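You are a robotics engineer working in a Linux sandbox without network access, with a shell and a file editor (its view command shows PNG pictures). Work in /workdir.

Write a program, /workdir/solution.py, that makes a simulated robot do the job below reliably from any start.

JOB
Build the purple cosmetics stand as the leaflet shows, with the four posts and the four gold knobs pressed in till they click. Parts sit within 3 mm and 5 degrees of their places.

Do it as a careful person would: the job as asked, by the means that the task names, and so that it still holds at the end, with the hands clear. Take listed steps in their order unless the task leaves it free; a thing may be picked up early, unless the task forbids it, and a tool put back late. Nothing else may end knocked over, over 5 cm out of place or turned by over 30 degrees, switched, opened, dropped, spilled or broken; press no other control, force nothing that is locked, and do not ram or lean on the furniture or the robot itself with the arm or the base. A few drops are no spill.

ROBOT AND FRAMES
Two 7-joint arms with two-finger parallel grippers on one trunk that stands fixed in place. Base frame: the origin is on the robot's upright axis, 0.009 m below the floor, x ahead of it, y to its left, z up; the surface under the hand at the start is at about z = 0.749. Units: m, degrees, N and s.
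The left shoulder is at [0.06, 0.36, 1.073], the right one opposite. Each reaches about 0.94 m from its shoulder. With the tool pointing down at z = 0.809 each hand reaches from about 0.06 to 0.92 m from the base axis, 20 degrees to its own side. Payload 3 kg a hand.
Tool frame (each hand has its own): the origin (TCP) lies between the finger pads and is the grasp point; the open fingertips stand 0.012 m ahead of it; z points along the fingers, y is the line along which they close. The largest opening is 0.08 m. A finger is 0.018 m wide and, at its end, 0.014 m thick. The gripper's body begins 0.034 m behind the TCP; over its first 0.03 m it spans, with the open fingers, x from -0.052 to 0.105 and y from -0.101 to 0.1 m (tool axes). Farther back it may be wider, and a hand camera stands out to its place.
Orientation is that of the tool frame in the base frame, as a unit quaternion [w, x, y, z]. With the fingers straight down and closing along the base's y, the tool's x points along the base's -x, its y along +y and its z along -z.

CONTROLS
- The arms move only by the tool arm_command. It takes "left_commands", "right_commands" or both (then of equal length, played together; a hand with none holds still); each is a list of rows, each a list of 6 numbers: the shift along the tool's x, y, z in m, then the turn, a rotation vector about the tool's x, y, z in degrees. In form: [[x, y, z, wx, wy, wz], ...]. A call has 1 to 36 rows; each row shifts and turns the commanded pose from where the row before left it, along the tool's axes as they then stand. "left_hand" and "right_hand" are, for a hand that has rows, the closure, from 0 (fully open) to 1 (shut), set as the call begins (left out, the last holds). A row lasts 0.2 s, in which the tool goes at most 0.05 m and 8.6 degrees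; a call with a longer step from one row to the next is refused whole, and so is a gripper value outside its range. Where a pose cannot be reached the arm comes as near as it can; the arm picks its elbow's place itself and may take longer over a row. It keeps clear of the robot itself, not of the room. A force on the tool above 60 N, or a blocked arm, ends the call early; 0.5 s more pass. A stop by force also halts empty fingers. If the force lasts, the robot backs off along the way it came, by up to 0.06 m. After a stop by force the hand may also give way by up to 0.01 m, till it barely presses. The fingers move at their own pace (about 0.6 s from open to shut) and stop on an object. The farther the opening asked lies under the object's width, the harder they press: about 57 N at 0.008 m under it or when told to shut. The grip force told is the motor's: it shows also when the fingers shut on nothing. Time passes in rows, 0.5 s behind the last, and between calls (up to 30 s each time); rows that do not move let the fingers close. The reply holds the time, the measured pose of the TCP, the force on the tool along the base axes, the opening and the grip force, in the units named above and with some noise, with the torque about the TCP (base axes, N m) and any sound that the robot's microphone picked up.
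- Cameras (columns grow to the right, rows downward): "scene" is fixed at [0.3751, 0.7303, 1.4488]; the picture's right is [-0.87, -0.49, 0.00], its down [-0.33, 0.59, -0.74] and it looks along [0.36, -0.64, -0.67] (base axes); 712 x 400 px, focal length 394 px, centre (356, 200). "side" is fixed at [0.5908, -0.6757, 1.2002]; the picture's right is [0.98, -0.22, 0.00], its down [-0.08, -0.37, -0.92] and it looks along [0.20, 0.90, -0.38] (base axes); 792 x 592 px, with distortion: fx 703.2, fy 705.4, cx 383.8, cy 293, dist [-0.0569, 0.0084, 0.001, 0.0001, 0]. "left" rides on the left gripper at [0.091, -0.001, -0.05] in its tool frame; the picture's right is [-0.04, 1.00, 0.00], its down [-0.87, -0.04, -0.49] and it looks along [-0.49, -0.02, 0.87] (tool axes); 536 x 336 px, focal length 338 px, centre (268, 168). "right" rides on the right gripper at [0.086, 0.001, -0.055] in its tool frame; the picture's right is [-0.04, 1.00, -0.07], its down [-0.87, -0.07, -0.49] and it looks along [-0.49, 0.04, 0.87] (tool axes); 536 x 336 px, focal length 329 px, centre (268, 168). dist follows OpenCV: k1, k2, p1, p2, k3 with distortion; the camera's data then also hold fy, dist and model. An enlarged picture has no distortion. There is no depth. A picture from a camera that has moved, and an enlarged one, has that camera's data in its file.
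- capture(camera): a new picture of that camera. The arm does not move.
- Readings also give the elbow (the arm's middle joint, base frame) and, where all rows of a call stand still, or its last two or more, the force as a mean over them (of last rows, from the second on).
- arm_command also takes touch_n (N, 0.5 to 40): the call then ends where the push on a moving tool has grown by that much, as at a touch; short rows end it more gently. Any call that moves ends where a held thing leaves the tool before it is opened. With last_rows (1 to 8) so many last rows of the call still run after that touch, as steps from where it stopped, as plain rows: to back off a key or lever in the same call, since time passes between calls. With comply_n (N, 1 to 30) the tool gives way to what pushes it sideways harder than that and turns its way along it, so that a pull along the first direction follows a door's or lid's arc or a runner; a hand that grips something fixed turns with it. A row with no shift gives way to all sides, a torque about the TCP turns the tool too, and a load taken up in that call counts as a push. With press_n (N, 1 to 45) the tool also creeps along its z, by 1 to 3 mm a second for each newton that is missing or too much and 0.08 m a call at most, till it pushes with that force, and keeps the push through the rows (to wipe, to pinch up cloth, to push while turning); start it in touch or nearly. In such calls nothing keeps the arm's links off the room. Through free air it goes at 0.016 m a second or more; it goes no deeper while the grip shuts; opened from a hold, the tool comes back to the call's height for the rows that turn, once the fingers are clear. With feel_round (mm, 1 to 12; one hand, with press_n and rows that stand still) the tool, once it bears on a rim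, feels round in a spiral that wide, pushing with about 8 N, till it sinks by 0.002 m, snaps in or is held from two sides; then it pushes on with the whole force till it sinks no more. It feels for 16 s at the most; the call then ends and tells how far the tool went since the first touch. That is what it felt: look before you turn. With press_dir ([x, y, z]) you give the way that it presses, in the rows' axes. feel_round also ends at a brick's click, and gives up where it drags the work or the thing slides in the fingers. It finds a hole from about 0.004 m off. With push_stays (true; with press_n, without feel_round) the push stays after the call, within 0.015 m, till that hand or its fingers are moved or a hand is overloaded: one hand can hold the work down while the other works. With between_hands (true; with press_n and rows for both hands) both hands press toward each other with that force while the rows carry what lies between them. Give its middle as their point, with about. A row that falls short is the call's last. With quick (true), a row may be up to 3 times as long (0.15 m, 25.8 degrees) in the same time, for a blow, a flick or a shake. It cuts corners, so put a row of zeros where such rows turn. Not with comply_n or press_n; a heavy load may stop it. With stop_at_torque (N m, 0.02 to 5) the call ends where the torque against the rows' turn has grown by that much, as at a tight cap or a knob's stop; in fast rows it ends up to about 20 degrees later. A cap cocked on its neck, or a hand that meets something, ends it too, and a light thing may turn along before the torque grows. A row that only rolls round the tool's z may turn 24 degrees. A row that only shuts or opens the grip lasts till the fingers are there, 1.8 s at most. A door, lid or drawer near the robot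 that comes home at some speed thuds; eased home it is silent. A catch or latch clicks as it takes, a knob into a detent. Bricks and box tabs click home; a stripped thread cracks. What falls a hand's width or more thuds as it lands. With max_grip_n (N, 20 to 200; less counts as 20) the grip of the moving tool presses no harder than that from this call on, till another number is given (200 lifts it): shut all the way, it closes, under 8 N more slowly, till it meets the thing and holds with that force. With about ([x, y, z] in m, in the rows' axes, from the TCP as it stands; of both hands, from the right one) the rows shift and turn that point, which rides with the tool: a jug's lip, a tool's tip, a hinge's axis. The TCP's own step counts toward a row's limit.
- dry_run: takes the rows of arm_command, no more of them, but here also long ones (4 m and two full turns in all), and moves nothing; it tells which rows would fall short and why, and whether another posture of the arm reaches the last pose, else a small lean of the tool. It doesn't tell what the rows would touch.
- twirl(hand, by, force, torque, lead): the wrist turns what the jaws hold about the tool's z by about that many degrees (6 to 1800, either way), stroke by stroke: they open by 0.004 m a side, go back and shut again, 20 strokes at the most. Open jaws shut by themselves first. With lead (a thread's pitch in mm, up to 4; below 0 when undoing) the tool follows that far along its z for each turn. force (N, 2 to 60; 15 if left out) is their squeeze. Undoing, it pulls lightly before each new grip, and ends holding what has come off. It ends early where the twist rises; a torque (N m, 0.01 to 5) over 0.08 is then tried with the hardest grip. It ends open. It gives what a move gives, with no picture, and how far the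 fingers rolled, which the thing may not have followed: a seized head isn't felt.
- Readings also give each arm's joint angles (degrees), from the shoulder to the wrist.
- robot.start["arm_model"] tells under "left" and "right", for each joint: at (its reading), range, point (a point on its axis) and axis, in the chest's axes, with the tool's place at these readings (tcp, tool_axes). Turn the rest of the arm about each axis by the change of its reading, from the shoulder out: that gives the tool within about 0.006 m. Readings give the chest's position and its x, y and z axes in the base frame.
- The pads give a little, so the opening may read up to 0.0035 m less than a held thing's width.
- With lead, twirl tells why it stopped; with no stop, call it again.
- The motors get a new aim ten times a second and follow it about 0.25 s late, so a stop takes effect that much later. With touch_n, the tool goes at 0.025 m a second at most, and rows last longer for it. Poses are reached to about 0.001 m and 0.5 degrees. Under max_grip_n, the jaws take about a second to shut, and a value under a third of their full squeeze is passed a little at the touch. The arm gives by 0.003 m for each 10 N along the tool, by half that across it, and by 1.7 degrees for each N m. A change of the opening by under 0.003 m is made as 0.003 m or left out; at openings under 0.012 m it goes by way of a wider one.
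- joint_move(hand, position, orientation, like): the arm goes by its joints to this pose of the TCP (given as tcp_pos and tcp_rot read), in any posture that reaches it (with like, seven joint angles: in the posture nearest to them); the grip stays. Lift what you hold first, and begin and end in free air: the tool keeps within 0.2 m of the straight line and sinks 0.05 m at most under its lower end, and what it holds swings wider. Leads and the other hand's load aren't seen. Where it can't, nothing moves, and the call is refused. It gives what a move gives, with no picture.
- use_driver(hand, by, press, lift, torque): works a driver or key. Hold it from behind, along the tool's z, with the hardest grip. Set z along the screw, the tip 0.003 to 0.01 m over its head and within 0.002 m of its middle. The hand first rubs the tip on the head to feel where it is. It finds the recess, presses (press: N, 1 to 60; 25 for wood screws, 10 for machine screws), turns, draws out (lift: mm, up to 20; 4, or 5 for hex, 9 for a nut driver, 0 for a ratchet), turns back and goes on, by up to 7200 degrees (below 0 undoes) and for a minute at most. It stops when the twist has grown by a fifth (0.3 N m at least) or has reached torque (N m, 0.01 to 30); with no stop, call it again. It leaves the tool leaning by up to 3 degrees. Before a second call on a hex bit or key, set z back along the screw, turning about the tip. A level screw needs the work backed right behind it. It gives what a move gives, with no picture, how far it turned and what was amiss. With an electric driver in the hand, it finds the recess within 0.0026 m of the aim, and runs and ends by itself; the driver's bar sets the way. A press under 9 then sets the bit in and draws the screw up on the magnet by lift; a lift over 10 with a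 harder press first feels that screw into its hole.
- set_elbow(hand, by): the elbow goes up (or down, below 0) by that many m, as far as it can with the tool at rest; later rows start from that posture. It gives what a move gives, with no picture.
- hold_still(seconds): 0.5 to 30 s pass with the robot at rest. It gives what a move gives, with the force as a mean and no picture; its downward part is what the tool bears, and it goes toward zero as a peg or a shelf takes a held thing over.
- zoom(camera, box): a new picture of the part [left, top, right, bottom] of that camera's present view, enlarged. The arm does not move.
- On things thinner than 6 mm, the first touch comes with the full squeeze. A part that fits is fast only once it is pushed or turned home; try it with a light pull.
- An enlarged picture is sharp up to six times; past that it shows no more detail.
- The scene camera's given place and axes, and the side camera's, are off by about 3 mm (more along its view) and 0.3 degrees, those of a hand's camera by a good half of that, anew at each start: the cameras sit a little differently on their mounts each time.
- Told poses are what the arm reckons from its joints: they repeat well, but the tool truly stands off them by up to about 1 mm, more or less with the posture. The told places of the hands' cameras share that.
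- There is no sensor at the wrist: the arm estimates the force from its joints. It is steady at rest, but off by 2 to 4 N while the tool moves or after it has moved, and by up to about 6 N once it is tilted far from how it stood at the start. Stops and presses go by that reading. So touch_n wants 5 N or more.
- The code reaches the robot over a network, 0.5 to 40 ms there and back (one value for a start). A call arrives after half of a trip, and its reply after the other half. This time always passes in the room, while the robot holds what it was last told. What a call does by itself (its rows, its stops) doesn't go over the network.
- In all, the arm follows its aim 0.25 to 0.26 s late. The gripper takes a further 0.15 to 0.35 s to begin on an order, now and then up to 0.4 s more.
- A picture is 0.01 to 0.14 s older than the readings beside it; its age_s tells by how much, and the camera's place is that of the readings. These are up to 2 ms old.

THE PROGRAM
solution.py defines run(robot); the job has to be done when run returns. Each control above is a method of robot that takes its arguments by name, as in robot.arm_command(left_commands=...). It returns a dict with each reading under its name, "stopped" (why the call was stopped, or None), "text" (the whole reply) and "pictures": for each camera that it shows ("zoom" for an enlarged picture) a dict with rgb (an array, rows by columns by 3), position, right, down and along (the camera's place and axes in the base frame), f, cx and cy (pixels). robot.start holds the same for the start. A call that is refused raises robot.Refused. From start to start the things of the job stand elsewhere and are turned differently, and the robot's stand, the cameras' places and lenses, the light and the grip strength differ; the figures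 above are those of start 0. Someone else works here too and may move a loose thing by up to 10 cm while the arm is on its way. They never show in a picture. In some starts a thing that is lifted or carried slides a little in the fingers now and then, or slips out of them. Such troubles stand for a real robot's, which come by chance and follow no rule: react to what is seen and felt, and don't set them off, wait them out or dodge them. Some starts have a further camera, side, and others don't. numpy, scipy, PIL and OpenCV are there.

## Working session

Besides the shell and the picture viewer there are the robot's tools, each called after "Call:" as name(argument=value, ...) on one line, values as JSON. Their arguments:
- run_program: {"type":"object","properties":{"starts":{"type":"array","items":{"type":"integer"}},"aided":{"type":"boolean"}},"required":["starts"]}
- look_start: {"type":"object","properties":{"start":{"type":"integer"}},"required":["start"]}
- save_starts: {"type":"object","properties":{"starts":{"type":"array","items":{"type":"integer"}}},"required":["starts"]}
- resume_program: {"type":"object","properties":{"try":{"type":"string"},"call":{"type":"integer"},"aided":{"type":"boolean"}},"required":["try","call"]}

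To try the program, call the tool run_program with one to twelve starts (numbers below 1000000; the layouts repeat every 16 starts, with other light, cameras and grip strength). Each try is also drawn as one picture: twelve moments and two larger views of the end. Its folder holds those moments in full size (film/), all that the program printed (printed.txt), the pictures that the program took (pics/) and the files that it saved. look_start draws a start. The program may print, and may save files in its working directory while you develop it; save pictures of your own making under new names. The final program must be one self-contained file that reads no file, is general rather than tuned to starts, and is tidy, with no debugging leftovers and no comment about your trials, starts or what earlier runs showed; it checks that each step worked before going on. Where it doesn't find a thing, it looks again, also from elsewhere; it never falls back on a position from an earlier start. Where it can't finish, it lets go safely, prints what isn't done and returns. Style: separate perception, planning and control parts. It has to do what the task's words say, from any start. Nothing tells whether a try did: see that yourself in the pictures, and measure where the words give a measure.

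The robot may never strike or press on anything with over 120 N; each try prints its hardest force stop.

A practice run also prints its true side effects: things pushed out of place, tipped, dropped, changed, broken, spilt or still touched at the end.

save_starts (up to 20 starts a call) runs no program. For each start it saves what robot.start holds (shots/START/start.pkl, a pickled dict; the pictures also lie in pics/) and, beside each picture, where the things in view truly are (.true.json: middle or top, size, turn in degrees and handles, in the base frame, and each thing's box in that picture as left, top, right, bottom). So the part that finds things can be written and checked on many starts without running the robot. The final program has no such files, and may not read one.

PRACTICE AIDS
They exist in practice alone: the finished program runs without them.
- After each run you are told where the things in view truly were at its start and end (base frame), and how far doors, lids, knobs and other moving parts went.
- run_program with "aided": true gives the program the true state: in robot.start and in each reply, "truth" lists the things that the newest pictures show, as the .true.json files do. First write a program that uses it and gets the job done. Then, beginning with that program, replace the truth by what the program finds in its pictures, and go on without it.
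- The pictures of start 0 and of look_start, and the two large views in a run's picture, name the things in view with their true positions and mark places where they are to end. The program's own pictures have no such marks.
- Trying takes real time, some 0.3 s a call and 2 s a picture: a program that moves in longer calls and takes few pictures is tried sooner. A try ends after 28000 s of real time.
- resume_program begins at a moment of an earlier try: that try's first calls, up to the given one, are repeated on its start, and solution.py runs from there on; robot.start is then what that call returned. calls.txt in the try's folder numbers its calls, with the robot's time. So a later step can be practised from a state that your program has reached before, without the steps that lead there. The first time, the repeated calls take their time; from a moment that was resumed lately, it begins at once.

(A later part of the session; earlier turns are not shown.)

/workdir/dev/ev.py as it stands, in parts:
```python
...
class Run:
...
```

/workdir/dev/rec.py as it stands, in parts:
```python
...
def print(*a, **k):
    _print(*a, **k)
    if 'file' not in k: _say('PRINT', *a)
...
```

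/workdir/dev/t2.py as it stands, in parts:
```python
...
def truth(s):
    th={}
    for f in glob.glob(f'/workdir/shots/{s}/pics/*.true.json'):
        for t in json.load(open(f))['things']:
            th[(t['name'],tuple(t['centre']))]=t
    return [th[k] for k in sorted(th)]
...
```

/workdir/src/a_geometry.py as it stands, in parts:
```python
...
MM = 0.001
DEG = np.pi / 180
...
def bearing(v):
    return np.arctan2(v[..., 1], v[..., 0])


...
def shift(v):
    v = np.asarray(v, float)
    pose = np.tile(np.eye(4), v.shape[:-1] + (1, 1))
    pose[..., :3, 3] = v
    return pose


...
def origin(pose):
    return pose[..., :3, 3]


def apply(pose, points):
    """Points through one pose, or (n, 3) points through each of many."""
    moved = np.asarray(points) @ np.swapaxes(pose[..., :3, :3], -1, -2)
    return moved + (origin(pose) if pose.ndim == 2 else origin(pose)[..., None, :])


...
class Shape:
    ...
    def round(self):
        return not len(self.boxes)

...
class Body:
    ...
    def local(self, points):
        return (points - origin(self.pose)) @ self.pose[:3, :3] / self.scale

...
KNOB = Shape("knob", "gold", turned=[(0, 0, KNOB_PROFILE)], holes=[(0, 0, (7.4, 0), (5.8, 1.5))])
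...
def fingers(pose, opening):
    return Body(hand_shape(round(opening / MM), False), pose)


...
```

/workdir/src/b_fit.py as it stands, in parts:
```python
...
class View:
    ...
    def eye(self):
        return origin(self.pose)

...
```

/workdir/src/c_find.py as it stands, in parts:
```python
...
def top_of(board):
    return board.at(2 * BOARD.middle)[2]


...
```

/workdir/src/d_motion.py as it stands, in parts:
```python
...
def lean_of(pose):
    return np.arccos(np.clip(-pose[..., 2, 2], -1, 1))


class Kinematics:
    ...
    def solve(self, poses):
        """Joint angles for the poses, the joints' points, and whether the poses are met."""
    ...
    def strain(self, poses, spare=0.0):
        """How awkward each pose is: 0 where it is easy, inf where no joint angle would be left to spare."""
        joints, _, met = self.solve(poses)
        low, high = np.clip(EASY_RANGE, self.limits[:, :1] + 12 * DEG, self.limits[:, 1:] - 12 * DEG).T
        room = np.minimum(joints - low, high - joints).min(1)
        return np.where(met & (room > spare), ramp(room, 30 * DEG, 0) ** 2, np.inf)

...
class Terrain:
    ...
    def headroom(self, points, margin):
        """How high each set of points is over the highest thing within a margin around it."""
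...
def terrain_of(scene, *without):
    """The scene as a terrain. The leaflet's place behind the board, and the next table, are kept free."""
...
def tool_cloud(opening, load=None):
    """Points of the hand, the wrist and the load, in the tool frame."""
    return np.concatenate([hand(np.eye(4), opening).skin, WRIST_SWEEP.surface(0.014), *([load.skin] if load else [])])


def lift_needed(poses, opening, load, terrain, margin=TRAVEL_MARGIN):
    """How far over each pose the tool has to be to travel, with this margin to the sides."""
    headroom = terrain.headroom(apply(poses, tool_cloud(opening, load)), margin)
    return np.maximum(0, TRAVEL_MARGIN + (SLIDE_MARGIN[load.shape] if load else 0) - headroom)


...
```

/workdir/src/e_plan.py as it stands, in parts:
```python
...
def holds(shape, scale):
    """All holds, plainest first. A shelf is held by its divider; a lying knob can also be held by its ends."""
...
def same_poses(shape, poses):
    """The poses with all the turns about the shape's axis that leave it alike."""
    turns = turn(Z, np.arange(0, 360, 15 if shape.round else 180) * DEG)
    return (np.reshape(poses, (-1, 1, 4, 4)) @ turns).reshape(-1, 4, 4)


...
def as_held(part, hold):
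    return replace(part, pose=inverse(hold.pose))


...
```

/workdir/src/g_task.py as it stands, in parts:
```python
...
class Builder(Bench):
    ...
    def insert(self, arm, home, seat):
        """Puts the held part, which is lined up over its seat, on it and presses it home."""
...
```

```bash
cd /workdir && cat src/g_task.py
```

```text
# ======================================================================================================
# Task: getting about and looking
# ======================================================================================================

CLOSE, WIDE = (0.3, 0.4, 0.52), (0.48, 0.6)       # distances to look from
SEEN = 0.4                                        # the least quality of a fit that counts


class Bench:
    """The two arms over the table, and what they have seen of it."""

    def __init__(self, robot):
        self.link = Link(robot)
        self.arms = [Arm(self.link, side) for side in ("left", "right")]
        self.scene = None
        self.in_doubt = True        # whether things may be elsewhere than the scene has them
        self.confirmed = []         # the loose parts that were seen closely, and not touched since

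    def other(self, arm):
        return self.arms[arm is self.arms[0]]

    def terrain(self):
        """In doubt the hands stay over all parts; till the table is found, about as high as they began."""
        if not self.scene:
            return Terrain(min(origin(arm.kinematics.tool)[2] for arm in self.arms) - 0.044)
        terrain = terrain_of(self.scene)
        return Terrain(np.maximum(terrain.height, top_of(self.scene.board) + TALLEST)) if self.in_doubt else terrain

    def travel(self, arm, goal, make_way=True):
        """Brings the tool as close over the goal as is safe to travel. Returns whether there was a way."""
        ways = route(arm, goal, self.terrain(), self.other(arm).envelope)
        if ways is None:
            return make_way and self.park(self.other(arm)) and self.travel(arm, goal, make_way=False)
        stopped = arm.follow([arm.kinematics.way(arm.pose), ways[0]], ways)
        if stopped:
            raise Setback(f"the {arm.side} arm was {stopped}")
        arm.settle(tool_pose(ways[-1]), within=0.012)
        arm.raise_elbow()
        return True

    def reach(self, arm, goal):
        if not self.travel(arm, goal):
            raise Setback(f"there is no clear way for the {arm.side} arm")

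    def rise(self, arm):
        lift = lift_needed(arm.pose, arm.opening, arm.load, self.terrain(), 0.008)
        if lift > 0:
            arm.glide(shift(lift * Z) @ arm.pose, pace=0.012)

    def park(self, arm):
        return self.travel(arm, arm.kinematics.parking, make_way=False)

    def picture(self, arm, focus=None):
        other = self.other(arm)
        view = arm.picture(focus)
        return replace(view, screens=view.screens + [hand(other.pose, other.opening)])

    def look(self, arm, aims, distances, subjects, earlier, focus=None):
        """A view of the subjects (see viewpoints) from the best place that the arm can get to."""
        other = self.other(arm)
        subjects = [(points, [hand(other.pose, other.opening), *hiding]) for points, hiding in subjects]
        for pose in viewpoints(arm, aims, distances, subjects, earlier, self.terrain(), other.envelope)[:6]:
            if arm.off(pose) < MM or self.travel(arm, pose, make_way=False):
                break
        return self.picture(arm, focus)

    def close_views(self, arms, subjects, views=()):
        """The views given, and an enlarged one of the subjects by each of the arms."""
        points, views = np.concatenate([points for points, _ in subjects]), list(views)
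        middle = (points.min(0) + points.max(0)) / 2
        for arm in arms:
            views.append(self.look(arm, [middle], CLOSE, subjects, views, widened(points)))
        return views

    def crossed_views(self, arm, subjects):
        """A view of the subjects by this arm from where it is, and as many by the other as it takes to tell depth."""
        views = [self.picture(arm, widened(np.concatenate([points for points, _ in subjects])))]
        for _ in range(3):
            views = self.close_views([self.other(arm)], subjects, views)
            if all(seen_in_depth(points, views, hiding) for points, hiding in subjects):
                break
        return views

    def wide_views(self, earlier):
        """One more view of the table by each arm, of what the earlier ones show least."""
        if self.scene:
            middle, hiding = self.scene.board.pose @ shift(0.02 * Z), self.scene.bodies()
        else:
            middle, hiding = shift([0.74, 0, TABLE_HEIGHTS.mean()]) @ turn(Z, -np.pi / 2), []
        area = apply(middle, grid(span(0.48, 0.04), span(0.21, 0.03), [0]))
        aims = apply(middle, grid(span(0.24, 0.12), [0], [0]))
        views = list(earlier)
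        for arm in sorted(self.arms, key=lambda arm: origin(arm.pose)[2]):
            if not arm.load and arm.opening < FULL_OPENING - 0.005:
                arm.open_to(FULL_OPENING)
            view = self.look(arm, aims, WIDE, [(area, hiding)], views)
            views.append(replace(view, screens=view.screens + [a.load.moved(a.pose) for a in self.arms if a.load]))
        return views

    def get_bearings(self):
        """Finds the shelves and the board, and on them the kit's size and how the cameras sit and tint."""
        views, shelves = self.wide_views([]), []
        while len(shelves) < 2:
            if len(views) >= 8:
                raise Setback("the two shelves are not to be seen")
            views = self.wide_views(views)
            shelves = find_shelves(views, [shelf_level(views)], 1.0, 2)
        bottom, top = name_shelves(shelves, views)
        for arm in self.arms:
            own = [view for view in views if view.source == arm.side]
            arm.cast = colour_cast(own, bottom.at(grid(span(0.15, 0.01), span(0.11, 0.01), [0])), shelves)
            for view in own:
                view.cast = arm.cast
        board = find_board(views, origin(bottom.pose)[2], bottom.scale, shelves)
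        if not board:
            raise Setback("the board is not to be seen")
        self.scene = Scene(board, bottom, [top])
        for arm in self.arms:
            self.park(self.other(arm))
            views += self.close_views([arm] * 4, [(thinned(bottom.skin, 60), [])])
        fit = refine(bottom, views, freedom(scale=0.02), 0.008, [top], mount_doubt=MOUNT_DOUBT)
        board = find_board(fit.views[:-8], origin(fit.body.pose)[2], fit.body.scale, shelves)
        if not board or fit.quality < SEEN:
            self.scene = None
            raise Setback("the close views of the bottom shelf do not agree")
        for arm in self.arms:
            arm.mount_error = arm.mount_error @ nudge(fit.camera_errors[[v.source == arm.side for v in views]].mean(0))
        self.scene = Scene(board, levelled(fit.body, board), [top])

    def survey(self):
        """Finds all the parts anew; while some are missing it looks again from other places."""
        if not self.scene:
            self.get_bearings()
        held = [arm.load.shape for arm in self.arms if arm.load]
        views, dismissed, scene = self.wide_views([]), [], None
        while len(views) < 10 and (not scene or any(scene.lacks(shape, held) > 0 for shape in (POST, TOP, KNOB))):
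            views = self.wide_views(views)
            scene = find_stand(views, self.scene, held)
            if scene:
                self.scene = scene
                self.find_loose_parts(views, held, dismissed)
        if not scene:
            raise Setback("the bottom shelf is not to be seen")
        self.in_doubt, self.confirmed = False, [part for part in self.confirmed if part in scene.loose]

    def find_loose_parts(self, views, held, dismissed):
        """Adds the posts and knobs to the scene. Only standing posts are plain from afar."""
        scene = self.scene
        for shape, find in ((POST, standing_posts), (POST, fallen_posts), (KNOB, likely_knobs)):
            wanted = scene.lacks(shape, held)
            for guess in find(views, scene.board, scene.bodies())[:wanted + 2] if wanted > 0 else ():
                if scene.lacks(shape, held) > 0 and not same_part(guess, dismissed):
                    part = guess if find is standing_posts else same_part(guess, self.confirmed) or self.inspect(guess)
                    (scene.loose if part else dismissed).append(part or guess)

    def inspect(self, guess):
        """A post or knob as close views show it, or None if there is none."""
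        others, views = self.scene.bodies(), []
        nearest = min(self.arms, key=lambda arm: norm(arm.kinematics.shoulder - guess.centre))
        for arms in ([nearest, nearest], [self.other(nearest), nearest]):
            views = self.close_views(arms, [(thinned(guess.skin, 60), others)], views)
            fit = fit_closely(guess, views, self.scene.board, others)
            if not SEEN - 0.1 < fit.quality < SEEN + 0.22 and seen_in_depth(guess.skin, views, others):
                break
        if fit.quality < SEEN or not apart_from([fit], others) or not has_colour(fit.body, views, others):
            return None
        self.confirmed.append(squared(fit.body, self.scene.board))
        return self.confirmed[-1]

    def view_seat(self, arm, seat, part):
        """Looks at a part at or over a seat, and fits the stand anew.

        Returns the views, set right by the stand, the seat's part as it is to end in them, and the bodies around.
        """
        scene = self.scene
        base = scene.seat(TOP_SEAT) if seat > TOP_SEAT else scene.bottom
        around = scene.bodies(TOP_SEAT if seat > TOP_SEAT else base, seat)
        rims = base.skin[norm((base.skin - origin(scene.seat(seat).pose))[:, :2]) < (0.02 if part.shape.round else 1)]
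        views = self.crossed_views(arm, [(thinned(part.skin, 60), [base, *around]), (thinned(rims, 60), [part, *around])])
        fit = track(base, views, [part, *around], freedom(height=0.5 * MM, tilt=1e-6, yaw=3 * DEG))
        if fit.quality < SEEN:
            raise Setback("the stand is not where it was")
        motion = fit.body.pose @ inverse(base.pose)
        seen = fit.views, scene.seat(seat).moved(motion), [fit.body, *around]
        scene.bottom = levelled(scene.bottom.moved(motion), scene.board)
        return seen


# ======================================================================================================
# Task: the leaflet's steps
# ======================================================================================================

PRESS_N = 50
ENTRY = {POST: 0.016, TOP: 0.042, KNOB: 0.01}       # how far over its place a part begins to go on
HOVER = 0.013                                       # how far over that it is lined up
PATIENCE = 6                                        # setbacks in a row that are borne


class Builder(Bench):
    """Takes the leaflet's steps one by one; after a setback it looks at everything anew and goes on from there."""

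    def __init__(self, robot):
        super().__init__(robot)
        self.transfer = None        # that of the part in hand
        self.site = None            # where the bottom shelf is to go
        self.site_ready = False
        self.clicked = set()
        self.silent_presses = Counter()

    def fetch(self, transfer):
        """Takes a part, after a last look at it from close by."""
        arm, part, scene = transfer.arm, transfer.part, self.scene
        self.confirmed = [body for body in self.confirmed if body is not part]
        arm.open_to(transfer.hold.opening)
        self.reach(arm, transfer.grasp @ shift(-(0.06 if part.shape.round else 0.15) * Z))
        view = self.picture(arm, widened(part.skin))
        fit = track(part, [view], scene.bodies(part), freedom(height=1e-6, tilt=1e-6, yaw=4 * DEG))
        if fit.quality < SEEN or norm(fit.body.centre - part.centre) > 0.008:
            raise Setback(f"the {part.shape.name} is not where it was")
        grasp = motion_between(part, fit.body.pose) @ transfer.grasp
        self.reach(arm, grasp)
        if arm.lower(grasp) > 0.003:
            raise Setback(f"the {arm.side} hand met something on its way to the {part.shape.name}")
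        arm.grip()
        if not -0.004 < arm.opening - transfer.hold.width < 0.0025 or arm.opening < 1.5 * MM:
            arm.open_to(transfer.hold.opening)
            raise Setback(f"the {arm.side} hand did not get hold of the {part.shape.name}")
        arm.load, self.transfer = part.moved(inverse(transfer.grasp)), transfer
        if part is scene.bottom:
            scene.bottom = None
        else:
            scene.loose.remove(part)
        self.rise(arm)

    def release(self, arm):
        arm.open_to(self.transfer.hold.opening)
        self.rise(arm)

    def deliver(self, arm):
        """Brings the held part to its goal; if that can't be done as it is held now, to a place to rest."""
        scene, transfer = self.scene, self.transfer
        planned = transfer.goal and ([transfer.goal] if transfer.goal.seat is None else seat_goals(scene))
        for goals in (planned, None):
            goals = goals or resting_goals(self.arms, scene, arm.load.moved(arm.pose))
            if goals:
                cost, pose, goal = best_placing(arm, arm.load, transfer.hold.opening, goals, self.terrain())
                if np.isfinite(cost) and self.travel(arm, pose):
                    pose = self.line_up(arm, goal)
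                    if pose is not None:
                        self.set_down(arm, pose) if goal.seat is None else self.insert(arm, pose, goal.seat)
                    return
        raise Setback(f"there is nowhere to put the {arm.load.shape.name}")

    def sight_load(self, arm, goal):
        """Sees how the part lies in the fingers and where its goal is. Returns the tool's pose with the part there."""
        part = arm.load.moved(arm.pose)
        if goal.seat is None:
            target, around = goal, self.scene.bodies()
            views = self.crossed_views(arm, [(thinned(part.skin, 60), around)])
        else:
            views, target, around = self.view_seat(arm, goal.seat, part)
        fit = fit_in_hand(part, arm.pose, views, around)
        if fit.quality < SEEN:
            raise Setback(f"the {part.shape.name} is not to be made out in the hand")
        arm.load = part.moved(inverse(arm.pose) @ motion_between(part, fit.body.pose))
        return motion_between(fit.body, target.pose) @ arm.pose

    def line_up(self, arm, goal):
        """Steers the held part by sight to just over its goal.

        Returns the tool's pose with the part there, or None if it has slid so that it takes a new plan.
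        """
        height = HOVER + (0 if goal.seat is None else ENTRY[arm.load.shape])
        for _ in range(5):
            pose = self.sight_load(arm, goal)
            hover = shift(height * Z) @ pose
            if arm.off(hover) < 0.006:
                return pose
            if arm.off(shift(arm.height_over(pose) * Z) @ pose) > 0.01:
                if np.isinf(pose_costs(arm.kinematics, pose[None], arm.opening, self.terrain(), arm.load)[0]):
                    return None
                self.reach(arm, pose)
            if arm.lower(hover) > 0.004:
                raise Setback(f"something is in the way of the {arm.load.shape.name}")
        raise Setback(f"the {arm.load.shape.name} does not stay over its place")

    def set_down(self, arm, pose):
        if arm.lower(shift(-0.001 * Z) @ pose) > 0.006:
            raise Setback(f"something is in the way of the {arm.load.shape.name}")
        part = arm.load.moved(pose)
        if part.shape is BOTTOM:
            self.scene.bottom = part
        else:
            self.scene.loose.append(part)
        self.release(arm)
        self.in_doubt = True

    def insert(self, arm, home, seat):
        """Puts the held part, which is lined up over its seat, on it and presses it home."""
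        shape = arm.load.shape
        unloaded, clicks = arm.force(), self.link.clicks
        on_rim = 0.7 * ENTRY[shape]
        if arm.lower(home) > on_rim:
            arm.feel_for_hole()
            if arm.height_over(home) > on_rim and self.link.clicks == clicks:
                raise Setback(f"the {shape.name} does not go onto its seat")
        if shape is TOP:
            arm.press(unloaded, 25 if arm.height_over(home) > 0.002 else 4, origin(home)[2] - 0.006)
        elif self.link.clicks == clicks:
            arm.press(unloaded, PRESS_N if lean_of(home) < 20 * DEG else 12, origin(home)[2] - 0.006)
        self.scene.seated.add(seat)
        if self.link.clicks > clicks:
            self.clicked.add(seat)
        self.release(arm)
        self.check_seat(arm, seat)

    def check_seat(self, arm, seat):
        views, expected, around = self.view_seat(arm, seat, self.scene.seat(seat))
        fit = refine(expected, views, freedom(tilt=2 * DEG, yaw=2 * DEG), 0.004, around)
        if fit.quality < SEEN or norm(fit.body.centre - expected.centre) > 0.0025:
            raise Setback(f"the {expected.shape.name} does not look seated")

    def press_home(self, seat):
        """Presses a part that is on its seat, but has not clicked, with the fingertips."""
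        plan = fingertip_pose(self.arms, self.scene, seat)
        if not plan:
            raise Setback(f"no hand reaches the {SEATS[seat][0].name} on its seat")
        arm, pose = plan
        arm.open_to(0)
        self.reach(arm, shift(0.03 * Z) @ pose)
        unloaded, clicks = arm.force(), self.link.clicks
        arm.lower(pose)
        if self.link.clicks == clicks:
            arm.press(unloaded, PRESS_N, origin(pose)[2] - 0.005)
        self.silent_presses[seat] += abs(arm.height_over(pose)) < 0.002
        if self.link.clicks > clicks or self.silent_presses[seat] >= 2:
            self.clicked.add(seat)
        self.rise(arm)
        self.check_seat(arm, seat)

    def prepare_site(self):
        """Step 1: the bottom shelf lies flat on the board, in reach, with room to take the knobs around it."""
        scene, transfer = self.scene, None
        if self.site is None or norm(origin(self.site - scene.bottom.pose)) > 0.008:
            sites = building_sites(self.arms, scene)
            if sites and not np.allclose(sites[0].pose, scene.bottom.pose, atol=1e-3):
                transfer = plan_transfer(self.arms, scene, scene.bottom, sites[:12] + sites[12::20])
            self.site = transfer.goal.pose if transfer else scene.bottom.pose
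        built = replace(scene, bottom=replace(scene.bottom, pose=self.site), seated=set(range(len(SEATS))), loose=[])
        for knob in knobs_in_the_way(self.arms, scene, self.site):
            aside = plan_transfer(self.arms, scene, knob, resting_goals(self.arms, scene, knob, built.bodies()))
            if aside:
                return self.fetch(aside)
        if transfer:
            return self.fetch(transfer)
        self.site_ready = True

    def fetch_next(self):
        """Takes the loose part of the present step that is easiest to bring to a seat."""
        scene, goals = self.scene, seat_goals(self.scene)
        shape = SEATS[goals[0].seat][0]
        parts = sorted((body for body in scene.loose if body.shape is shape),
                       key=lambda body: body.tilt + min(norm(arm.kinematics.shoulder - body.centre) for arm in self.arms))
        if not parts:
            raise Setback(f"a {shape.name} is not to be found")
        for plan, part in product((plan_transfer, plan_relay), parts):
            transfer = plan(self.arms, scene, part, goals)
            if transfer:
                return self.fetch(transfer)
        raise Setback(f"no hand can take a {shape.name} as it lies")

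    def step(self):
        """Does the next thing that is needed."""
        holder = next((arm for arm in self.arms if arm.load), None)
        if self.in_doubt:
            for arm in self.arms:
                self.rise(arm)
            self.survey()
        elif holder:
            self.deliver(holder)
        elif not self.site_ready:
            self.prepare_site()
        elif self.scene.seated - self.scene.home:
            self.press_home(min(self.scene.seated - self.scene.home))
        else:
            self.fetch_next()
        self.clicked &= self.scene.seated
        self.scene.home = self.scene.seated & (self.clicked | {TOP_SEAT})

    def undone(self):
        return [shape.name for n, (shape, _) in enumerate(SEATS) if not self.scene or n not in self.scene.home]

    def build(self):
        tries = Counter()
        while self.undone() and tries[len(self.undone())] < 40:
            tries[len(self.undone())] += 1
            try:
                self.step()
            except Setback as setback:
                print(f"Setback: {setback}.")
                self.in_doubt = True
                tries[len(self.undone())] += 5
        for arm in self.arms:
            self.park(arm)
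        print("Not done:", self.undone())


def run(robot):
    Builder(robot).build()
```

```bash
cd /workdir && cat dev/rec.py dev/ev.py dev/mk.sh dev/lg.sh dev/sum.py dev/ed.py; ls runs | tail -8
```

```text
# ---------------------------------------------------------------- development recorder
import pickle as _pk, time as _tm, traceback as _tb
np.set_printoptions(precision=4, suppress=True, linewidth=200)
_LOG = open('log.txt', 'w'); _EV = []; _DEPTH = [0]; _B = []; _N = [0]; _PIC = {}
DROPS = globals().get('DROPS', {})
def _say(*a):
    print('%4d %6.1f' % (_N[0], _B[0].link.readings['t'] if _B else 0), '  ' * _DEPTH[0], *a, file=_LOG, flush=True)
def _desc(x):
    if isinstance(x, Fit): return 'Fit(q%.2f n%s %s)' % (x.quality, [len(e.local) for e in x.edges], _desc(x.body))
    if isinstance(x, Body): return '%s@%s t%.1f a%.1f' % (x.shape.name, (x.centre * 1000).round(1).tolist(), x.tilt / DEG, bearing(x.axis if x.shape.round else x.pose[:3, 0]) / DEG)
    if isinstance(x, Arm): return x.side
    if isinstance(x, Transfer): return 'Transfer(c%.2f %s %s hold%s pitch%.0f op%.0f grasp %s goal %s seat %s)' % (x.cost, x.arm.side, _desc(x.part), (origin(x.hold.pose) * 1000).round(1).tolist(), lean_of(x.hold.pose) / DEG, x.hold.opening * 1000, _desc(x.grasp), (origin(x.goal.pose) * 1000).round().tolist(), x.goal.seat)
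    if isinstance(x, Scene): return 'Scene(%s seated%s home%s\n' % (_desc(x.bottom), sorted(x.seated), sorted(x.home)) + ''.join(' ' * 24 + _desc(b) + '\n' for b in x.loose) + ' ' * 24 + ')'
    if isinstance(x, np.ndarray) and x.shape == (4, 4): return 'P%s l%.1f y%.1f' % ((origin(x) * 1000).round(1).tolist(), lean_of(x) / DEG, bearing(-x[:3, 0]) / DEG)
    if isinstance(x, list) and x and isinstance(x[0], Body) and x[0].shape is not RINGS and len(x) < 9 and x[0].shape.round: return ' '.join(str((b.centre * 1000).round().astype(int).tolist()) for b in x)
    if isinstance(x, (float, np.floating)): return '%.4f' % x
    if isinstance(x, (int, bool, str, np.bool_)) or x is None: return str(x)
    return ''
def _pack(x):
    if isinstance(x, View):
        if id(x.rgb) not in _PIC: _PIC[id(x.rgb)] = (len(_PIC), x.rgb); cv2.imwrite('v%03d.png' % (len(_PIC) - 1), x.rgb[..., ::-1])
        return ('View', x.source, _PIC[id(x.rgb)][0], x.pose, x.f, x.middle, _pack(x.screens), x.cast)
    if isinstance(x, Shape): return ('Shape', x.name, round(x.boxes[1, 1, 0] * 2000) if x.name in ('hand', 'fingers') else 0)
    if isinstance(x, Body): return ('Body', _pack(x.shape), x.pose, x.scale)
    if isinstance(x, Scene): return ('Scene', _pack(x.board), _pack(x.bottom), _pack(x.loose), set(x.seated), set(x.home))
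    if isinstance(x, Goal): return ('Goal', x.pose, x.cost, x.seat)
    if isinstance(x, Arm): return ('Arm', x.side, x.pose, x.opening, _pack(x.load), x.mount)
    if isinstance(x, (list, tuple)): return [_pack(y) for y in x]
    return x
def _wrap(owner, name, keep=False, enter=False):
    f = owner[name] if isinstance(owner, dict) else getattr(owner, name)
    def g(*a, **k):
        tag = name
        if keep: _EV.append((name, _pack(a), {n: _pack(v) for n, v in k.items()})); tag = '#%d %s' % (len(_EV) - 1, name)
        args = ' '.join(filter(None, [_desc(x) for x in a if not isinstance(x, Scene)]))
        if enter: _say(tag, args)
        _DEPTH[0] += 1; t0 = _tm.process_time()
        try: r = f(*a, **k)
        finally: _DEPTH[0] -= 1
        if not enter: _say(tag, args, '->', _desc(r), '(%.1fs)' % (_tm.process_time() - t0))
        elif _desc(r) not in ('', 'None'): _say('  ->', _desc(r))
        return r
    owner.__setitem__(name, g) if isinstance(owner, dict) else setattr(owner, name, g)
for _n in 'find_stand standing_posts fallen_posts likely_knobs track fit_in_hand fit_closely fit_on_seat plan_transfer plan_relay building_sites find_board'.split():
    if _n in globals(): _wrap(globals(), _n, keep=True)
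for _n in 'survey inspect fetch deliver set_down line_up insert check_seat press_home prepare_site back_off look_at_load finish'.split():
    if hasattr(Builder, _n): _wrap(Builder, _n, enter=True)
_wrap(Builder, 'travel'); _wrap(Arm, 'lower'); _wrap(Arm, 'press', enter=True); _wrap(Arm, 'feel_for_hole')
_refine = refine
def refine(*a, **k):
    import sys
    if sys._getframe(1).f_code.co_name not in ('check_seat', 'get_bearings', 'calibrate'): return _refine(*a, **k)
    _EV.append(('refine', _pack(a), {n: _pack(v) for n, v in k.items()})); r = _refine(*a, **k)
    _say('#%d refine' % (len(_EV) - 1), _desc(r), 'off', ((r.body.centre - a[0].centre) * 1000).round(1), 'scale %.4f' % r.body.scale); return r
_call = Link.call
def _logged(self, name, **k):
    _N[0] += 1
    r = _call(self, name, **k)
    side = k.get('hand') or ('left' if 'left_commands' in k else 'right')
    extra = {a: (b[:70] if isinstance(b, str) else b) for a, b in r.items() if b is not None and (a in ('stopped', 'heard') or 'reach' in a or 'went' in a or 'clear' in a)}
    caller = [f.name for f in _tb.extract_stack()]
    if extra or 'press' in caller or 'max_grip_n' in k or name in ('set_elbow', 'joint_move'):
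        R = self.readings
        _say('.', name, side, R[side + '_tcp_pos'], 'F', r.get(side + '_mean force', R[side + '_wrist_force']), 'w', R[side + '_gripper_width'], R[side + '_grasp_force'], R[side + '_joint angles'] if name != 'arm_command' else '', extra or '')
    return r
Link.call = _logged
_travel = Builder.travel; _COUNT = Counter()
def _dropping(self, arm, goal, *a, **k):
    if arm.load and id(self.transfer) not in _COUNT:
        _COUNT[id(self.transfer)] = self.transfer; name = arm.load.shape.name; _COUNT[name] += 1
        share = DROPS.get((name, _COUNT[name]))
        if share is not None:
            w = arm.kinematics.way(np.array([arm.pose, goal]))
            _travel(self, arm, tool_pose(w[0] + share * (w[1] - w[0]))); _say('TEST DROP')
            arm.command([STILL] * 3, **{arm.side + '_hand': 0.5}); arm.grip()
    return _travel(self, arm, goal, *a, **k)
Builder.travel = _dropping
_print = print
def print(*a, **k):
    _print(*a, **k)
    if 'file' not in k: _say('PRINT', *a)
def run(robot):
    try:
        _B.append(Builder(robot)); _B[0].build()
    finally:
        _pk.dump(dict(events=_EV, start={k: v for k, v in robot.start.items() if k != 'pictures'}), open('events.pkl', 'wb'))
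        _say('cpu', _tm.process_time())
# unpack recorded events
from lib import *
import lib
class FakeLink:
    def __init__(s,start): s.readings=dict(start)
class Run:
    def __init__(s,run):
        c=[d for d in sorted(glob.glob('/workdir/runs/*')) if os.path.basename(d)==run or os.path.basename(d).endswith('start'+run)]
        s.dir=c[-1]; d=pickle.load(open(s.dir+'/events.pkl','rb')); s.events=d['events']; s.start=d['start']; s.pics={}; s.maps={}
    def un(s,x,memo):
        if isinstance(x,tuple) and x and isinstance(x[0],str):
            k=x[0]
            if k=='View':
                if x[2] not in s.pics: s.pics[x[2]]=np.ascontiguousarray(cv2.imread(s.dir+'/v%03d.png'%x[2])[...,::-1])
                v=View(x[1],s.pics[x[2]],x[3],x[4],x[5],s.un(x[6],{}),x[7]); v.no=x[2]; return v
            if k=='Shape':
                if x[1] in('hand','fingers'): return hand_shape(x[2],x[1]=='hand')
                return next(v for v in S.__dict__.values() if isinstance(v,Shape) and v.name==x[1])
            if k=='Body':
                key=(x[1][1],x[2].tobytes())
                if key not in memo: memo[key]=Body(s.un(x[1],memo),x[2],x[3])
                return memo[key]
            if k=='Scene': return Scene(*[s.un(y,memo) for y in x[1:]])
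            if k=='Goal': return Goal(*x[1:])
            if k=='Arm':
                a=Arm.__new__(Arm); a.side=x[1]; a.link=FakeLink(s.start)
                chest=shift(s.start['chest position']); chest[:3,:3]=np.transpose(s.start['chest axes'])
                a.kinematics=Kinematics(s.start['arm_model'][a.side],chest,a.pose)
                R=a.link.readings; R[a.side+'_tcp_pos']=origin(x[2]); R[a.side+'_tcp_rot']=np.roll(Rotation.from_matrix(x[2][:3,:3]).as_quat(),1); R[a.side+'_gripper_width']=x[3]
                a.load=s.un(x[4],memo); a.told_mount=x[5]; a.mount_error=np.eye(4); a.cast=View.cast
                a.lens=View(a.side,np.zeros((336,536,3),np.uint8),np.eye(4),335.,np.array([267.5,167.5])); return a
        if isinstance(x,list): return [s.un(y,memo) for y in x]
        return x
    def __getitem__(s,n):
        name,a,k=s.events[n]; memo={}
        return s.un(a,memo)
    def kw(s,n): return {a:s.un(b,{}) for a,b in s.events[n][2].items()}
    def call(s,n): return getattr(S,s.events[n][0])(*s[n],**s.kw(n))
#!/bin/bash
cd /workdir; (cat src/*.py; if [ -n "$1" ]; then echo "DROPS = $1"; fi; cat dev/rec.py) > solution.py; python dev/lint.py && cd /tmp && python /workdir/solution.py && wc -l /workdir/src/*.py | tail -1; date
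#!/bin/bash
# lg.sh run from to [grep-pattern]
d=$(ls -d /workdir/runs/* | grep -E "(/$1|start$1)$" | tail -1)
awk -v a=${2:-0} -v b=${3:-9999} '{ if ($1 ~ /^[0-9]+$/) n=$1; if (n>=a && n<=b) print }' $d/log.txt | grep -E "${4:-.}" | sed -E 's/ \([0-9.]+s\)//; s/ -> True//; s/, /,/g; s/  +/ /g; s/\.0\b//g; s/ t0 a0//g; s/right/R/g; s/left/L/g; s/\{.[RL] hand out of reach[^}]*\}/OOR/' | cut -c1-${W:-200}
# compact summary of runs: sum.py first_run_number
import sys,glob,re,os
for d in sorted(glob.glob('/workdir/runs/*')):
    n=int(os.path.basename(d).split('_')[0])
    if n<int(sys.argv[1]) or (len(sys.argv)>2 and n>int(sys.argv[2])) or not os.path.exists(d+'/log.txt'): continue
    L=open(d+'/log.txt').read(); q={}
    for m in re.finditer(r'#(\d+) (\w+) .*?Fit\(q([\d.]+) n\[.*?\] (\w+)',L): q.setdefault(m[2][-5:]+':'+m[4][:4],[]).append((float(m[3]),m[1]))
    print(os.path.basename(d),' '.join('%s %.2f#%s'%(k,*min(v)) for k,v in q.items() if min(v)[0]<.55),'| setbacks at',re.findall(r'^ *(\d+) .*PRINT Setback',L,re.M),'snaps',L.count("snap"),'thuds',L.count('thud'),'feel',L.count('feel_for_hole'),'tip',L.count('press_home'),'setdown',L.count('set_down'),'cpu',re.findall(r'cpu (\d+)',L))
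import re
def sub(f,old,new):
    p='/workdir/src/'+f if not f.startswith('/') else f; s=open(p).read()
    assert s.count(old)==1,(f,s.count(old),old[:60])
    open(p,'w').write(s.replace(old,new))
def redef(f,name,new):
    """replace (or delete, new='') a def/class by name, at any indent; decorators are kept"""
    p='/workdir/src/'+f; L=open(p).read().split('\n')
    idx=[i for i,l in enumerate(L) if re.match(r'\s*(def|class) %s\b'%name,l)]; assert len(idx)==1,(f,name,idx)
    i=idx[0]; ind=len(L[i])-len(L[i].lstrip()); j=i+1
    while j<len(L) and (not L[j].strip() or len(L[j])-len(L[j].lstrip())>ind): j+=1
    k=j
    while not L[k-1].strip(): k-=1
    if new.strip(): L[i:k]=new.strip('\n').split('\n')
    elif j<len(L): L[i:j]=[]
    else:
        L[i:]=[]
        while not L[-1].strip(): L.pop()
        L.append('')
    open(p,'w').write('\n'.join(L))
019_start12
020_start12
021_start0
021_start1
021_start12
021_start3
022_start1
022_start12
```

```bash
cd /workdir && W=200 dev/lg.sh 022_start1 0 100000 'Setback|fetch|plan_|inspect' | tail -70
```

```text
 38 93.9 inspect knob@[602.9,112.6,776.8]
 42 108.2 inspect knob@[624.2,-213.3,776.8]
 46 118.2 inspect knob@[783.9,-286.4,770] t0 a-136.6
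 50 129.6 inspect knob@[925.5,-253.7,762.4]
 53 137.6 #11 plan_transfer knob@[602.7,112.6,776.8] -> Transfer(c1.02 L knob@[602.7,112.6,776.8] hold[0,0,16.5] pitch15 op39 grasp P[602.7,112.6,781] l15 y-105 goal [625,-44,923] seat None)
 53 137.6 #12 plan_transfer post@[790.1,-180.1,840.5] -> Transfer(c0.00 R post@[790.1,-180.1,840.5] hold[0,0,126.4] pitch0 op27 grasp P[790.1,-180.1,890.8] l0 y60 goal [637,70,781] seat 3)
 53 137.6 fetch Transfer(c0.00 R post@[790.1,-180.1,840.5] hold[0,0,126.4] pitch0 op27 grasp P[790.1,-180.1,890.8] l0 y60 goal [637,70,781] seat 3)
 85 197.1 #20 plan_transfer post@[786.8,-108.9,840.5] -> Transfer(c0.19 R post@[786.8,-108.9,840.5] hold[0,0,126.4] pitch0 op27 grasp P[786.8,-108.9,890.8] l0 y30 goal [624,-43,781] seat 0)
 85 197.1 fetch Transfer(c0.19 R post@[786.8,-108.9,840.5] hold[0,0,126.4] pitch0 op27 grasp P[786.8,-108.9,890.8] l0 y30 goal [624,-43,781] seat 0)
 119 241.9 #28 plan_transfer post@[830,-108.3,840.5] -> Transfer(c0.19 R post@[830,-108.3,840.5] hold[0,0,126.4] pitch15 op27 grasp P[830,-108.3,890.8] l15 y15 goal [816,-64,781] seat 1)
 119 241.9 fetch Transfer(c0.19 R post@[830,-108.3,840.5] hold[0,0,126.4] pitch15 op27 grasp P[830,-108.3,890.8] l15 y15 goal [816,-64,781] seat 1)
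 130 260.6 PRINT Setback: the post slipped out of the R hand.
 140 285.2 inspect knob@[923.8,-256.8,765.9] t0 a-82.6
 149 303.5 #35 plan_transfer post@[831.3,-107.1,840.5] -> Transfer(c0.20 R post@[831.3,-107.1,840.5] hold[0,0,126.4] pitch15 op27 grasp P[831.3,-107.1,890.8] l15 y15 goal [816,-64,781] seat 1)
 149 303.5 fetch Transfer(c0.20 R post@[831.3,-107.1,840.5] hold[0,0,126.4] pitch15 op27 grasp P[831.3,-107.1,890.8] l15 y15 goal [816,-64,781] seat 1)
 184 351.1 #43 plan_transfer post@[860.6,-192.3,840.5] -> Transfer(c0.73 R post@[860.6,-192.3,840.5] hold[0,0,126.4] pitch30 op27 grasp P[860.6,-192.3,890.8] l30 y60 goal [829,50,781] seat 2)
 184 351.1 fetch Transfer(c0.73 R post@[860.6,-192.3,840.5] hold[0,0,126.4] pitch30 op27 grasp P[860.6,-192.3,890.8] l30 y60 goal [829,50,781] seat 2)
 246 464.8 #53 plan_transfer top shelf@[736.5,256.9,780.9] t0 a26.9 -> Transfer(c0.05 L top shelf@[736.5,256.9,780.9] t0 a26.9 hold[0,0,23] pitch0 op20 grasp P[736.5,256.9,787.5] l0 y-63.1 goal [727,3
 246 464.8 fetch Transfer(c0.05 L top shelf@[736.5,256.9,780.9] t0 a26.9 hold[0,0,23] pitch0 op20 grasp P[736.5,256.9,787.5] l0 y-63.1 goal [727,3,890] seat 4)
 285 527.9 #61 plan_transfer knob@[624.5,-213.4,776.8] -> Transfer(c0.26 R knob@[624.5,-213.4,776.8] hold[0,0,16.5] pitch15 op39 grasp P[624.5,-213.4,781] l15 y30 goal [625,-42,923] seat 5)
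 285 527.9 fetch Transfer(c0.26 R knob@[624.5,-213.4,776.8] hold[0,0,16.5] pitch15 op39 grasp P[624.5,-213.4,781] l15 y30 goal [625,-42,923] seat 5)
 327 592.6 #69 plan_transfer knob@[602.7,112.6,776.8] -> Transfer(c0.93 R knob@[602.7,112.6,776.8] hold[-3,0,16.5] pitch15 op39 grasp P[599.7,112.6,781] l15 y-0 goal [637,72,923] seat 8)
 327 592.6 fetch Transfer(c0.93 R knob@[602.7,112.6,776.8] hold[-3,0,16.5] pitch15 op39 grasp P[599.7,112.6,781] l15 y-0 goal [637,72,923] seat 8)
 365 656.4 #77 plan_transfer knob@[783.7,-286.8,771.5] t0.1 a48.6 -> Transfer(c0.33 R knob@[783.7,-286.8,771.5] t0.1 a48.6 hold[0,0,16.5] pitch15 op39 grasp P[783.7,-286.8,775.7] l14.9 y78.5 goal [816
 365 656.4 fetch Transfer(c0.33 R knob@[783.7,-286.8,771.5] t0.1 a48.6 hold[0,0,16.5] pitch15 op39 grasp P[783.7,-286.8,775.7] l14.9 y78.5 goal [816,-64,923] seat 6)
 377 679.1 PRINT Setback: the knob slipped out of the R hand.
 388 703.2 inspect knob@[824.3,-284.8,762.4]
 396 722.7 inspect knob@[921.4,-256.3,765] t0 a-138.7
 399 730.9 #84 plan_transfer knob@[925.2,-258.5,763] t65.5 a-118.6 -> None
 399 730.9 #85 plan_transfer knob@[826.2,-287.3,761.8] t89.6 a-71.1 -> None
 399 730.9 #87 plan_transfer knob@[925.2,-258.5,763] t65.5 a-118.6 -> None
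 399 730.9 #86 plan_relay knob@[925.2,-258.5,763] t65.5 a-118.6 -> None
 399 730.9 #89 plan_transfer knob@[826.2,-287.3,761.8] t89.6 a-71.1 -> Transfer(c5.58 R knob@[826.2,-287.3,761.8] t89.6 a-71.1 hold[3,0,16.5] pitch90 op39 grasp P[827.6,-291.2,764.8] l0.4 y108.9 goal 
 399 730.9 #88 plan_relay knob@[826.2,-287.3,761.8] t89.6 a-71.1 -> Transfer(c5.58 R knob@[826.2,-287.3,761.8] t89.6 a-71.1 hold[3,0,16.5] pitch90 op39 grasp P[827.6,-291.2,764.8] l0.4 y108.9 goal [66
 399 730.9 fetch Transfer(c5.58 R knob@[826.2,-287.3,761.8] t89.6 a-71.1 hold[3,0,16.5] pitch90 op39 grasp P[827.6,-291.2,764.8] l0.4 y108.9 goal [664,-173,776] seat None)
 411 780.6 PRINT Setback: the knob is not to be made out in the hand.
 412 784.3 PRINT Setback: the knob slipped out of the R hand.
 422 807.7 inspect knob@[662.9,76.2,906.7] t0 a-138.9
 427 822.9 inspect knob@[646,47.4,761] t0 a157.1
 438 848.7 inspect knob@[670.6,-176.4,776.8]
 442 860.3 #98 plan_transfer knob@[925.2,-258.5,763] t65.5 a-118.6 -> None
 442 860.3 #99 plan_transfer knob@[670.4,-181.1,777.1] t150.5 a-90.5 -> None
 442 860.3 #101 plan_transfer knob@[925.2,-258.5,763] t65.5 a-118.6 -> None
 442 860.3 #100 plan_relay knob@[925.2,-258.5,763] t65.5 a-118.6 -> None
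 442 860.3 #103 plan_transfer knob@[670.4,-181.1,777.1] t150.5 a-90.5 -> Transfer(c6.25 R knob@[670.4,-181.1,777.1] t150.5 a-90.5 hold[6,0,10] pitch120 op39 grasp P[670.3,-185.2,782.1] l30.5 y89.5 goa
 442 860.3 #102 plan_relay knob@[670.4,-181.1,777.1] t150.5 a-90.5 -> Transfer(c6.25 R knob@[670.4,-181.1,777.1] t150.5 a-90.5 hold[6,0,10] pitch120 op39 grasp P[670.3,-185.2,782.1] l30.5 y89.5 goal [
 442 860.3 fetch Transfer(c6.25 R knob@[670.4,-181.1,777.1] t150.5 a-90.5 hold[6,0,10] pitch120 op39 grasp P[670.3,-185.2,782.1] l30.5 y89.5 goal [618,216,776] seat None)
 456 920.3 PRINT Setback: the knob slipped out of the R hand.
 467 945.8 inspect knob@[644.3,-161.8,776.8]
 472 958.2 inspect knob@[921.5,-256.7,766.2] t0 a-140.6
 482 985.3 #110 plan_transfer knob@[925.8,-259,761.3] t89.5 a-105.9 -> None
 482 985.3 #111 plan_transfer knob@[643,-163.5,777.5] t150.5 a-87 -> None
 482 985.3 #113 plan_transfer knob@[925.8,-259,761.3] t89.5 a-105.9 -> None
 482 985.3 #112 plan_relay knob@[925.8,-259,761.3] t89.5 a-105.9 -> None
 482 985.3 #115 plan_transfer knob@[643,-163.5,777.5] t150.5 a-87 -> Transfer(c6.26 R knob@[643,-163.5,777.5] t150.5 a-87 hold[6,0,10] pitch120 op39 grasp P[643.2,-167.5,782.5] l30.5 y93 goal [618,216
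 482 985.3 #114 plan_relay knob@[643,-163.5,777.5] t150.5 a-87 -> Transfer(c6.26 R knob@[643,-163.5,777.5] t150.5 a-87 hold[6,0,10] pitch120 op39 grasp P[643.2,-167.5,782.5] l30.5 y93 goal [618,216,77
 482 985.3 fetch Transfer(c6.26 R knob@[643,-163.5,777.5] t150.5 a-87 hold[6,0,10] pitch120 op39 grasp P[643.2,-167.5,782.5] l30.5 y93 goal [618,216,776] seat None)
 512 1085.9 PRINT Setback: the L arm was stopped in row 17 (L hand): the force on the tool passed its limit at 68 N (the readings are from after the stop) (hand on the other arm); the commanded pose i
 514 1089.5 PRINT Setback: the R hand did not get where it was sent.
```

```bash
cd /workdir && cat dev/t2.py | head -30; python - <<'E'
import json,glob
for s in (1,17,33,49,4,20,36):
    seen={}
    for f in glob.glob(f'shots/{s}/pics/*.true.json'):
        d=json.load(open(f))
        L=d if isinstance(d,list) else d.get('things',d)
        for t in (L if isinstance(L,list) else L.values()):
            if 'knob' in str(t.get('name','')): seen[t['name']]=t
    print(s)
    for k,t in sorted(seen.items()): print('  ',{a:b for a,b in t.items() if a not in('box',)})
E
```

```text
import pickle, json, numpy as np, cv2, glob,sys,os
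def truth(s):
    th={}
    for f in glob.glob(f'/workdir/shots/{s}/pics/*.true.json'):
        for t in json.load(open(f))['things']:
            th[(t['name'],tuple(t['centre']))]=t
    return [th[k] for k in sorted(th)]
if __name__=='__main__':
  for s in map(int,sys.argv[1:]):
    d=pickle.load(open(f'/workdir/shots/{s}/start.pkl','rb'))
    print('==',s, d['left_tcp_pos'],d['right_tcp_pos'],list(d['pictures']), d['pictures']['scene']['position'],d['pictures']['scene']['f'],d['pictures']['left']['f'],d['pictures']['right']['f'])
    for t in truth(s):
        print('  ',*[b for a,b in t.items() if a!='box'])
1
   {'name': 'post knob', 'centre': [0.625, -0.213, 0.777], 'size': [0.023, 0.023, 0.025], 'yaw': -77.0, 'tilt': 0, 'foot_top_z': [0.764, 0.789]}
17
   {'name': 'post knob', 'centre': [0.625, -0.213, 0.777], 'size': [0.023, 0.023, 0.025], 'yaw': -77.0, 'tilt': 0, 'foot_top_z': [0.764, 0.789]}
33
   {'name': 'post knob', 'centre': [0.625, -0.213, 0.777], 'size': [0.023, 0.023, 0.025], 'yaw': -77.0, 'tilt': 0, 'foot_top_z': [0.764, 0.789]}
49
   {'name': 'post knob', 'centre': [0.625, -0.213, 0.777], 'size': [0.023, 0.023, 0.025], 'yaw': -77.0, 'tilt': 0, 'foot_top_z': [0.764, 0.789]}
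4
   {'name': 'post knob', 'centre': [0.641, -0.17, 0.772], 'size': [0.021, 0.021, 0.023], 'yaw': -163.0, 'tilt': 0, 'foot_top_z': [0.761, 0.784]}
20
   {'name': 'post knob', 'centre': [0.641, -0.17, 0.772], 'size': [0.021, 0.021, 0.023], 'yaw': -163.0, 'tilt': 0, 'foot_top_z': [0.761, 0.784]}
36
   {'name': 'post knob', 'centre': [0.641, -0.171, 0.772], 'size': [0.021, 0.021, 0.023], 'yaw': -163.0, 'tilt': 0, 'foot_top_z': [0.761, 0.784]}
```

```bash
cd /workdir/dev && cat > /tmp/t.py <<'E'
import sys; sys.path.insert(0,'/workdir/dev')
from ev import *
r=Run('022_start1'); arms,scene,part,goals=r[112]
print(part.centre, part.axis, scene.board.local(part.centre), origin(scene.board.pose), top_of(scene.board))
terrain=terrain_of(scene,part); arm=arms[1]; K=arm.kinematics
print(K.shoulder)
from collections import Counter
C=Counter(); best=[]
for hold in holds(part.shape,part.scale):
    load=as_held(part,hold); poses=same_poses(KNOB,[part.pose])@hold.pose
    lean=lean_of(poses)<63*DEG
    fh=terrain.headroom(apply(poses,fingers(np.eye(4),hold.opening).skin),2*MM)>=1.5*MM
    wh=terrain.headroom(apply(poses,tool_cloud(hold.opening)),2*MM)>=1.5*MM
    st=np.isfinite(K.strain(poses))
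    lift=lift_needed(poses,hold.opening,load,terrain)
    ri=np.isfinite(K.strain(shift((lift[:,None]+.01)*Z)@poses,spare=-7*DEG))
    for k in range(len(poses)):
        C[(bool(lean[k]),bool(fh[k]),bool(wh[k]),bool(st[k]),bool(ri[k]))]+=1
        if lean[k] and fh[k] and (wh[k] or st[k]): best.append((hold.cost,round(lean_of(poses[k])/DEG),round(bearing(poses[k][:3,2])/DEG),round(bearing(poses[k][:3,0])/DEG),wh[k],st[k],ri[k],round(lift[k],3),(K.solve(poses[k:k+1])[0][0]/DEG).round(), hold.width))
for k,v in sorted(C.items()): print(k,v)
for b in best:
    if b[5]: print(b)
E
python /tmp/t.py | cut -c1-200 | head -70
```

```text
[ 0.9258 -0.259   0.7613] [-0.2747 -0.9615  0.0093] [0.3007 0.1364 0.0109] [0.7556 0.0344 0.7501] 0.7644618536712288
[ 0.06  -0.36   1.073]
(False, False, False, False, False) 18248
(False, False, False, False, True) 1544
(False, False, False, True, True) 60
(False, True, False, False, False) 44
(True, False, False, False, False) 4450
(True, False, False, False, True) 522
(True, False, False, True, True) 420
(True, True, False, False, False) 220
(True, True, True, False, False) 28
```

```bash
cd /workdir && cat > /tmp/t.py <<'E'
import sys; sys.path.insert(0,'/workdir/dev')
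from t2 import truth
import numpy as np
for s in range(16):
    T={}
    for k in (s,s+16,s+96):
        try:
            for t in truth(k): T.setdefault((t['name'],round(t['centre'][0]*50),round(t['centre'][1]*50)),t)
        except Exception as e: pass
    T=list(T.values())
    b=[t for t in T if t['size'][0]>0.45 and t['size'][2]<0.05 or 'tray' in t['name'] or 'board' in t['name']]
    l=[t for t in T if 'leaf' in t['name']]
    if s==0: print({t['name'] for t in T}); print(l,b)
    if not b: continue
    b=b[0]; a=np.radians(b['yaw']); R=np.array([[np.cos(a),np.sin(a)],[-np.sin(a),np.cos(a)]])
    if R[1,0]<0: R=-R
    loc=lambda t:(R@(np.array(t['centre'][:2])-b['centre'][:2])*1000).round().astype(int).tolist()
    print(s,b['size'][:2],'leaf',[(loc(t),t['size'],round(t['yaw']-b['yaw'])) for t in l][:1],'knobs',[(loc(t),t['tilt']) for t in T if 'knob' in t['name']])
E
python /tmp/t.py | cut -c1-330
```

```text
{'post knob', 'stand post', 'top shelf', 'stand board', 'bottom shelf'}
[] [{'name': 'stand board', 'centre': [0.748, 0.092, 0.761], 'size': [0.527, 0.316, 0.025], 'yaw': -83.0, 'tilt': 0, 'foot_top_z': [0.749, 0.774], 'box': [0, 101, 382, 325]}]
0 [0.527, 0.316] leaf [] knobs [([-24, -142], 0), ([95, -97], 0), ([254, -4], 0), ([297, 115], 0), ([298, 115], 0)]
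1 [0.565, 0.339] leaf [] knobs [([-95, -144], 0), ([232, -156], 0), ([322, -6], 180), ([309, 138], 90), ([336, 22], 90)]
2 [0.516, 0.31] leaf [] knobs [([-25, -167], 0), ([172, -135], 0), ([119, -135], 0), ([272, -121], 0)]
3 [0.565, 0.339] leaf [] knobs [([66, -155], 0), ([96, -83], 0), ([372, -85], 0), ([374, 71], 0)]
4 [0.519, 0.311] leaf [] knobs [([-122, -176], 90), ([234, -123], 0), ([302, -96], 0), ([339, 99], 0)]
5 [0.568, 0.341] leaf [] knobs [([218, -152], 0), ([179, -90], 0), ([198, -46], 0), ([270, 43], 0)]
6 [0.565, 0.339] leaf [] knobs [([-23, -165], 0), ([91, -153], 0), ([276, -150], 0), ([228, -94], 0)]
7 [0.552, 0.331] leaf [] knobs [([339, -92], 0), ([-27, -153], 0), ([269, -33], 0), ([356, 24], 0)]
8 [0.551, 0.331] leaf [] knobs [([225, -153], 0), ([257, -63], 0), ([316, -44], 0), ([292, 3], 0)]
9 [0.571, 0.343] leaf [] knobs [([157, -172], 0), ([189, -131], 0), ([281, -82], 0), ([257, 109], 0)]
10 [0.53, 0.318] leaf [] knobs [([155, -97], 0), ([233, -73], 0), ([257, -43], 0), ([300, 170], 0)]
11 [0.533, 0.32] leaf [] knobs [([187, -150], 0), ([21, -142], 0), ([301, -48], 0), ([206, 131], 0)]
12 [0.564, 0.338] leaf [] knobs [([321, -167], 0), ([114, -157], 0), ([213, -88], 0), ([256, 142], 0)]
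13 [0.565, 0.339] leaf [] knobs [([75, -165], 0), ([310, -129], 0), ([217, -105], 0), ([305, -45], 0)]
14 [0.549, 0.329] leaf [([2, 265], [0.42, 0.193, 0.265], 0)] knobs [([253, -163], 0), ([146, -142], 0), ([321, -66], 0), ([322, -19], 0)]
15 [0.539, 0.323] leaf [] knobs [([357, -60], 0), ([258, -55], 0), ([27, 14], 0), ([335, 110], 0)]
```

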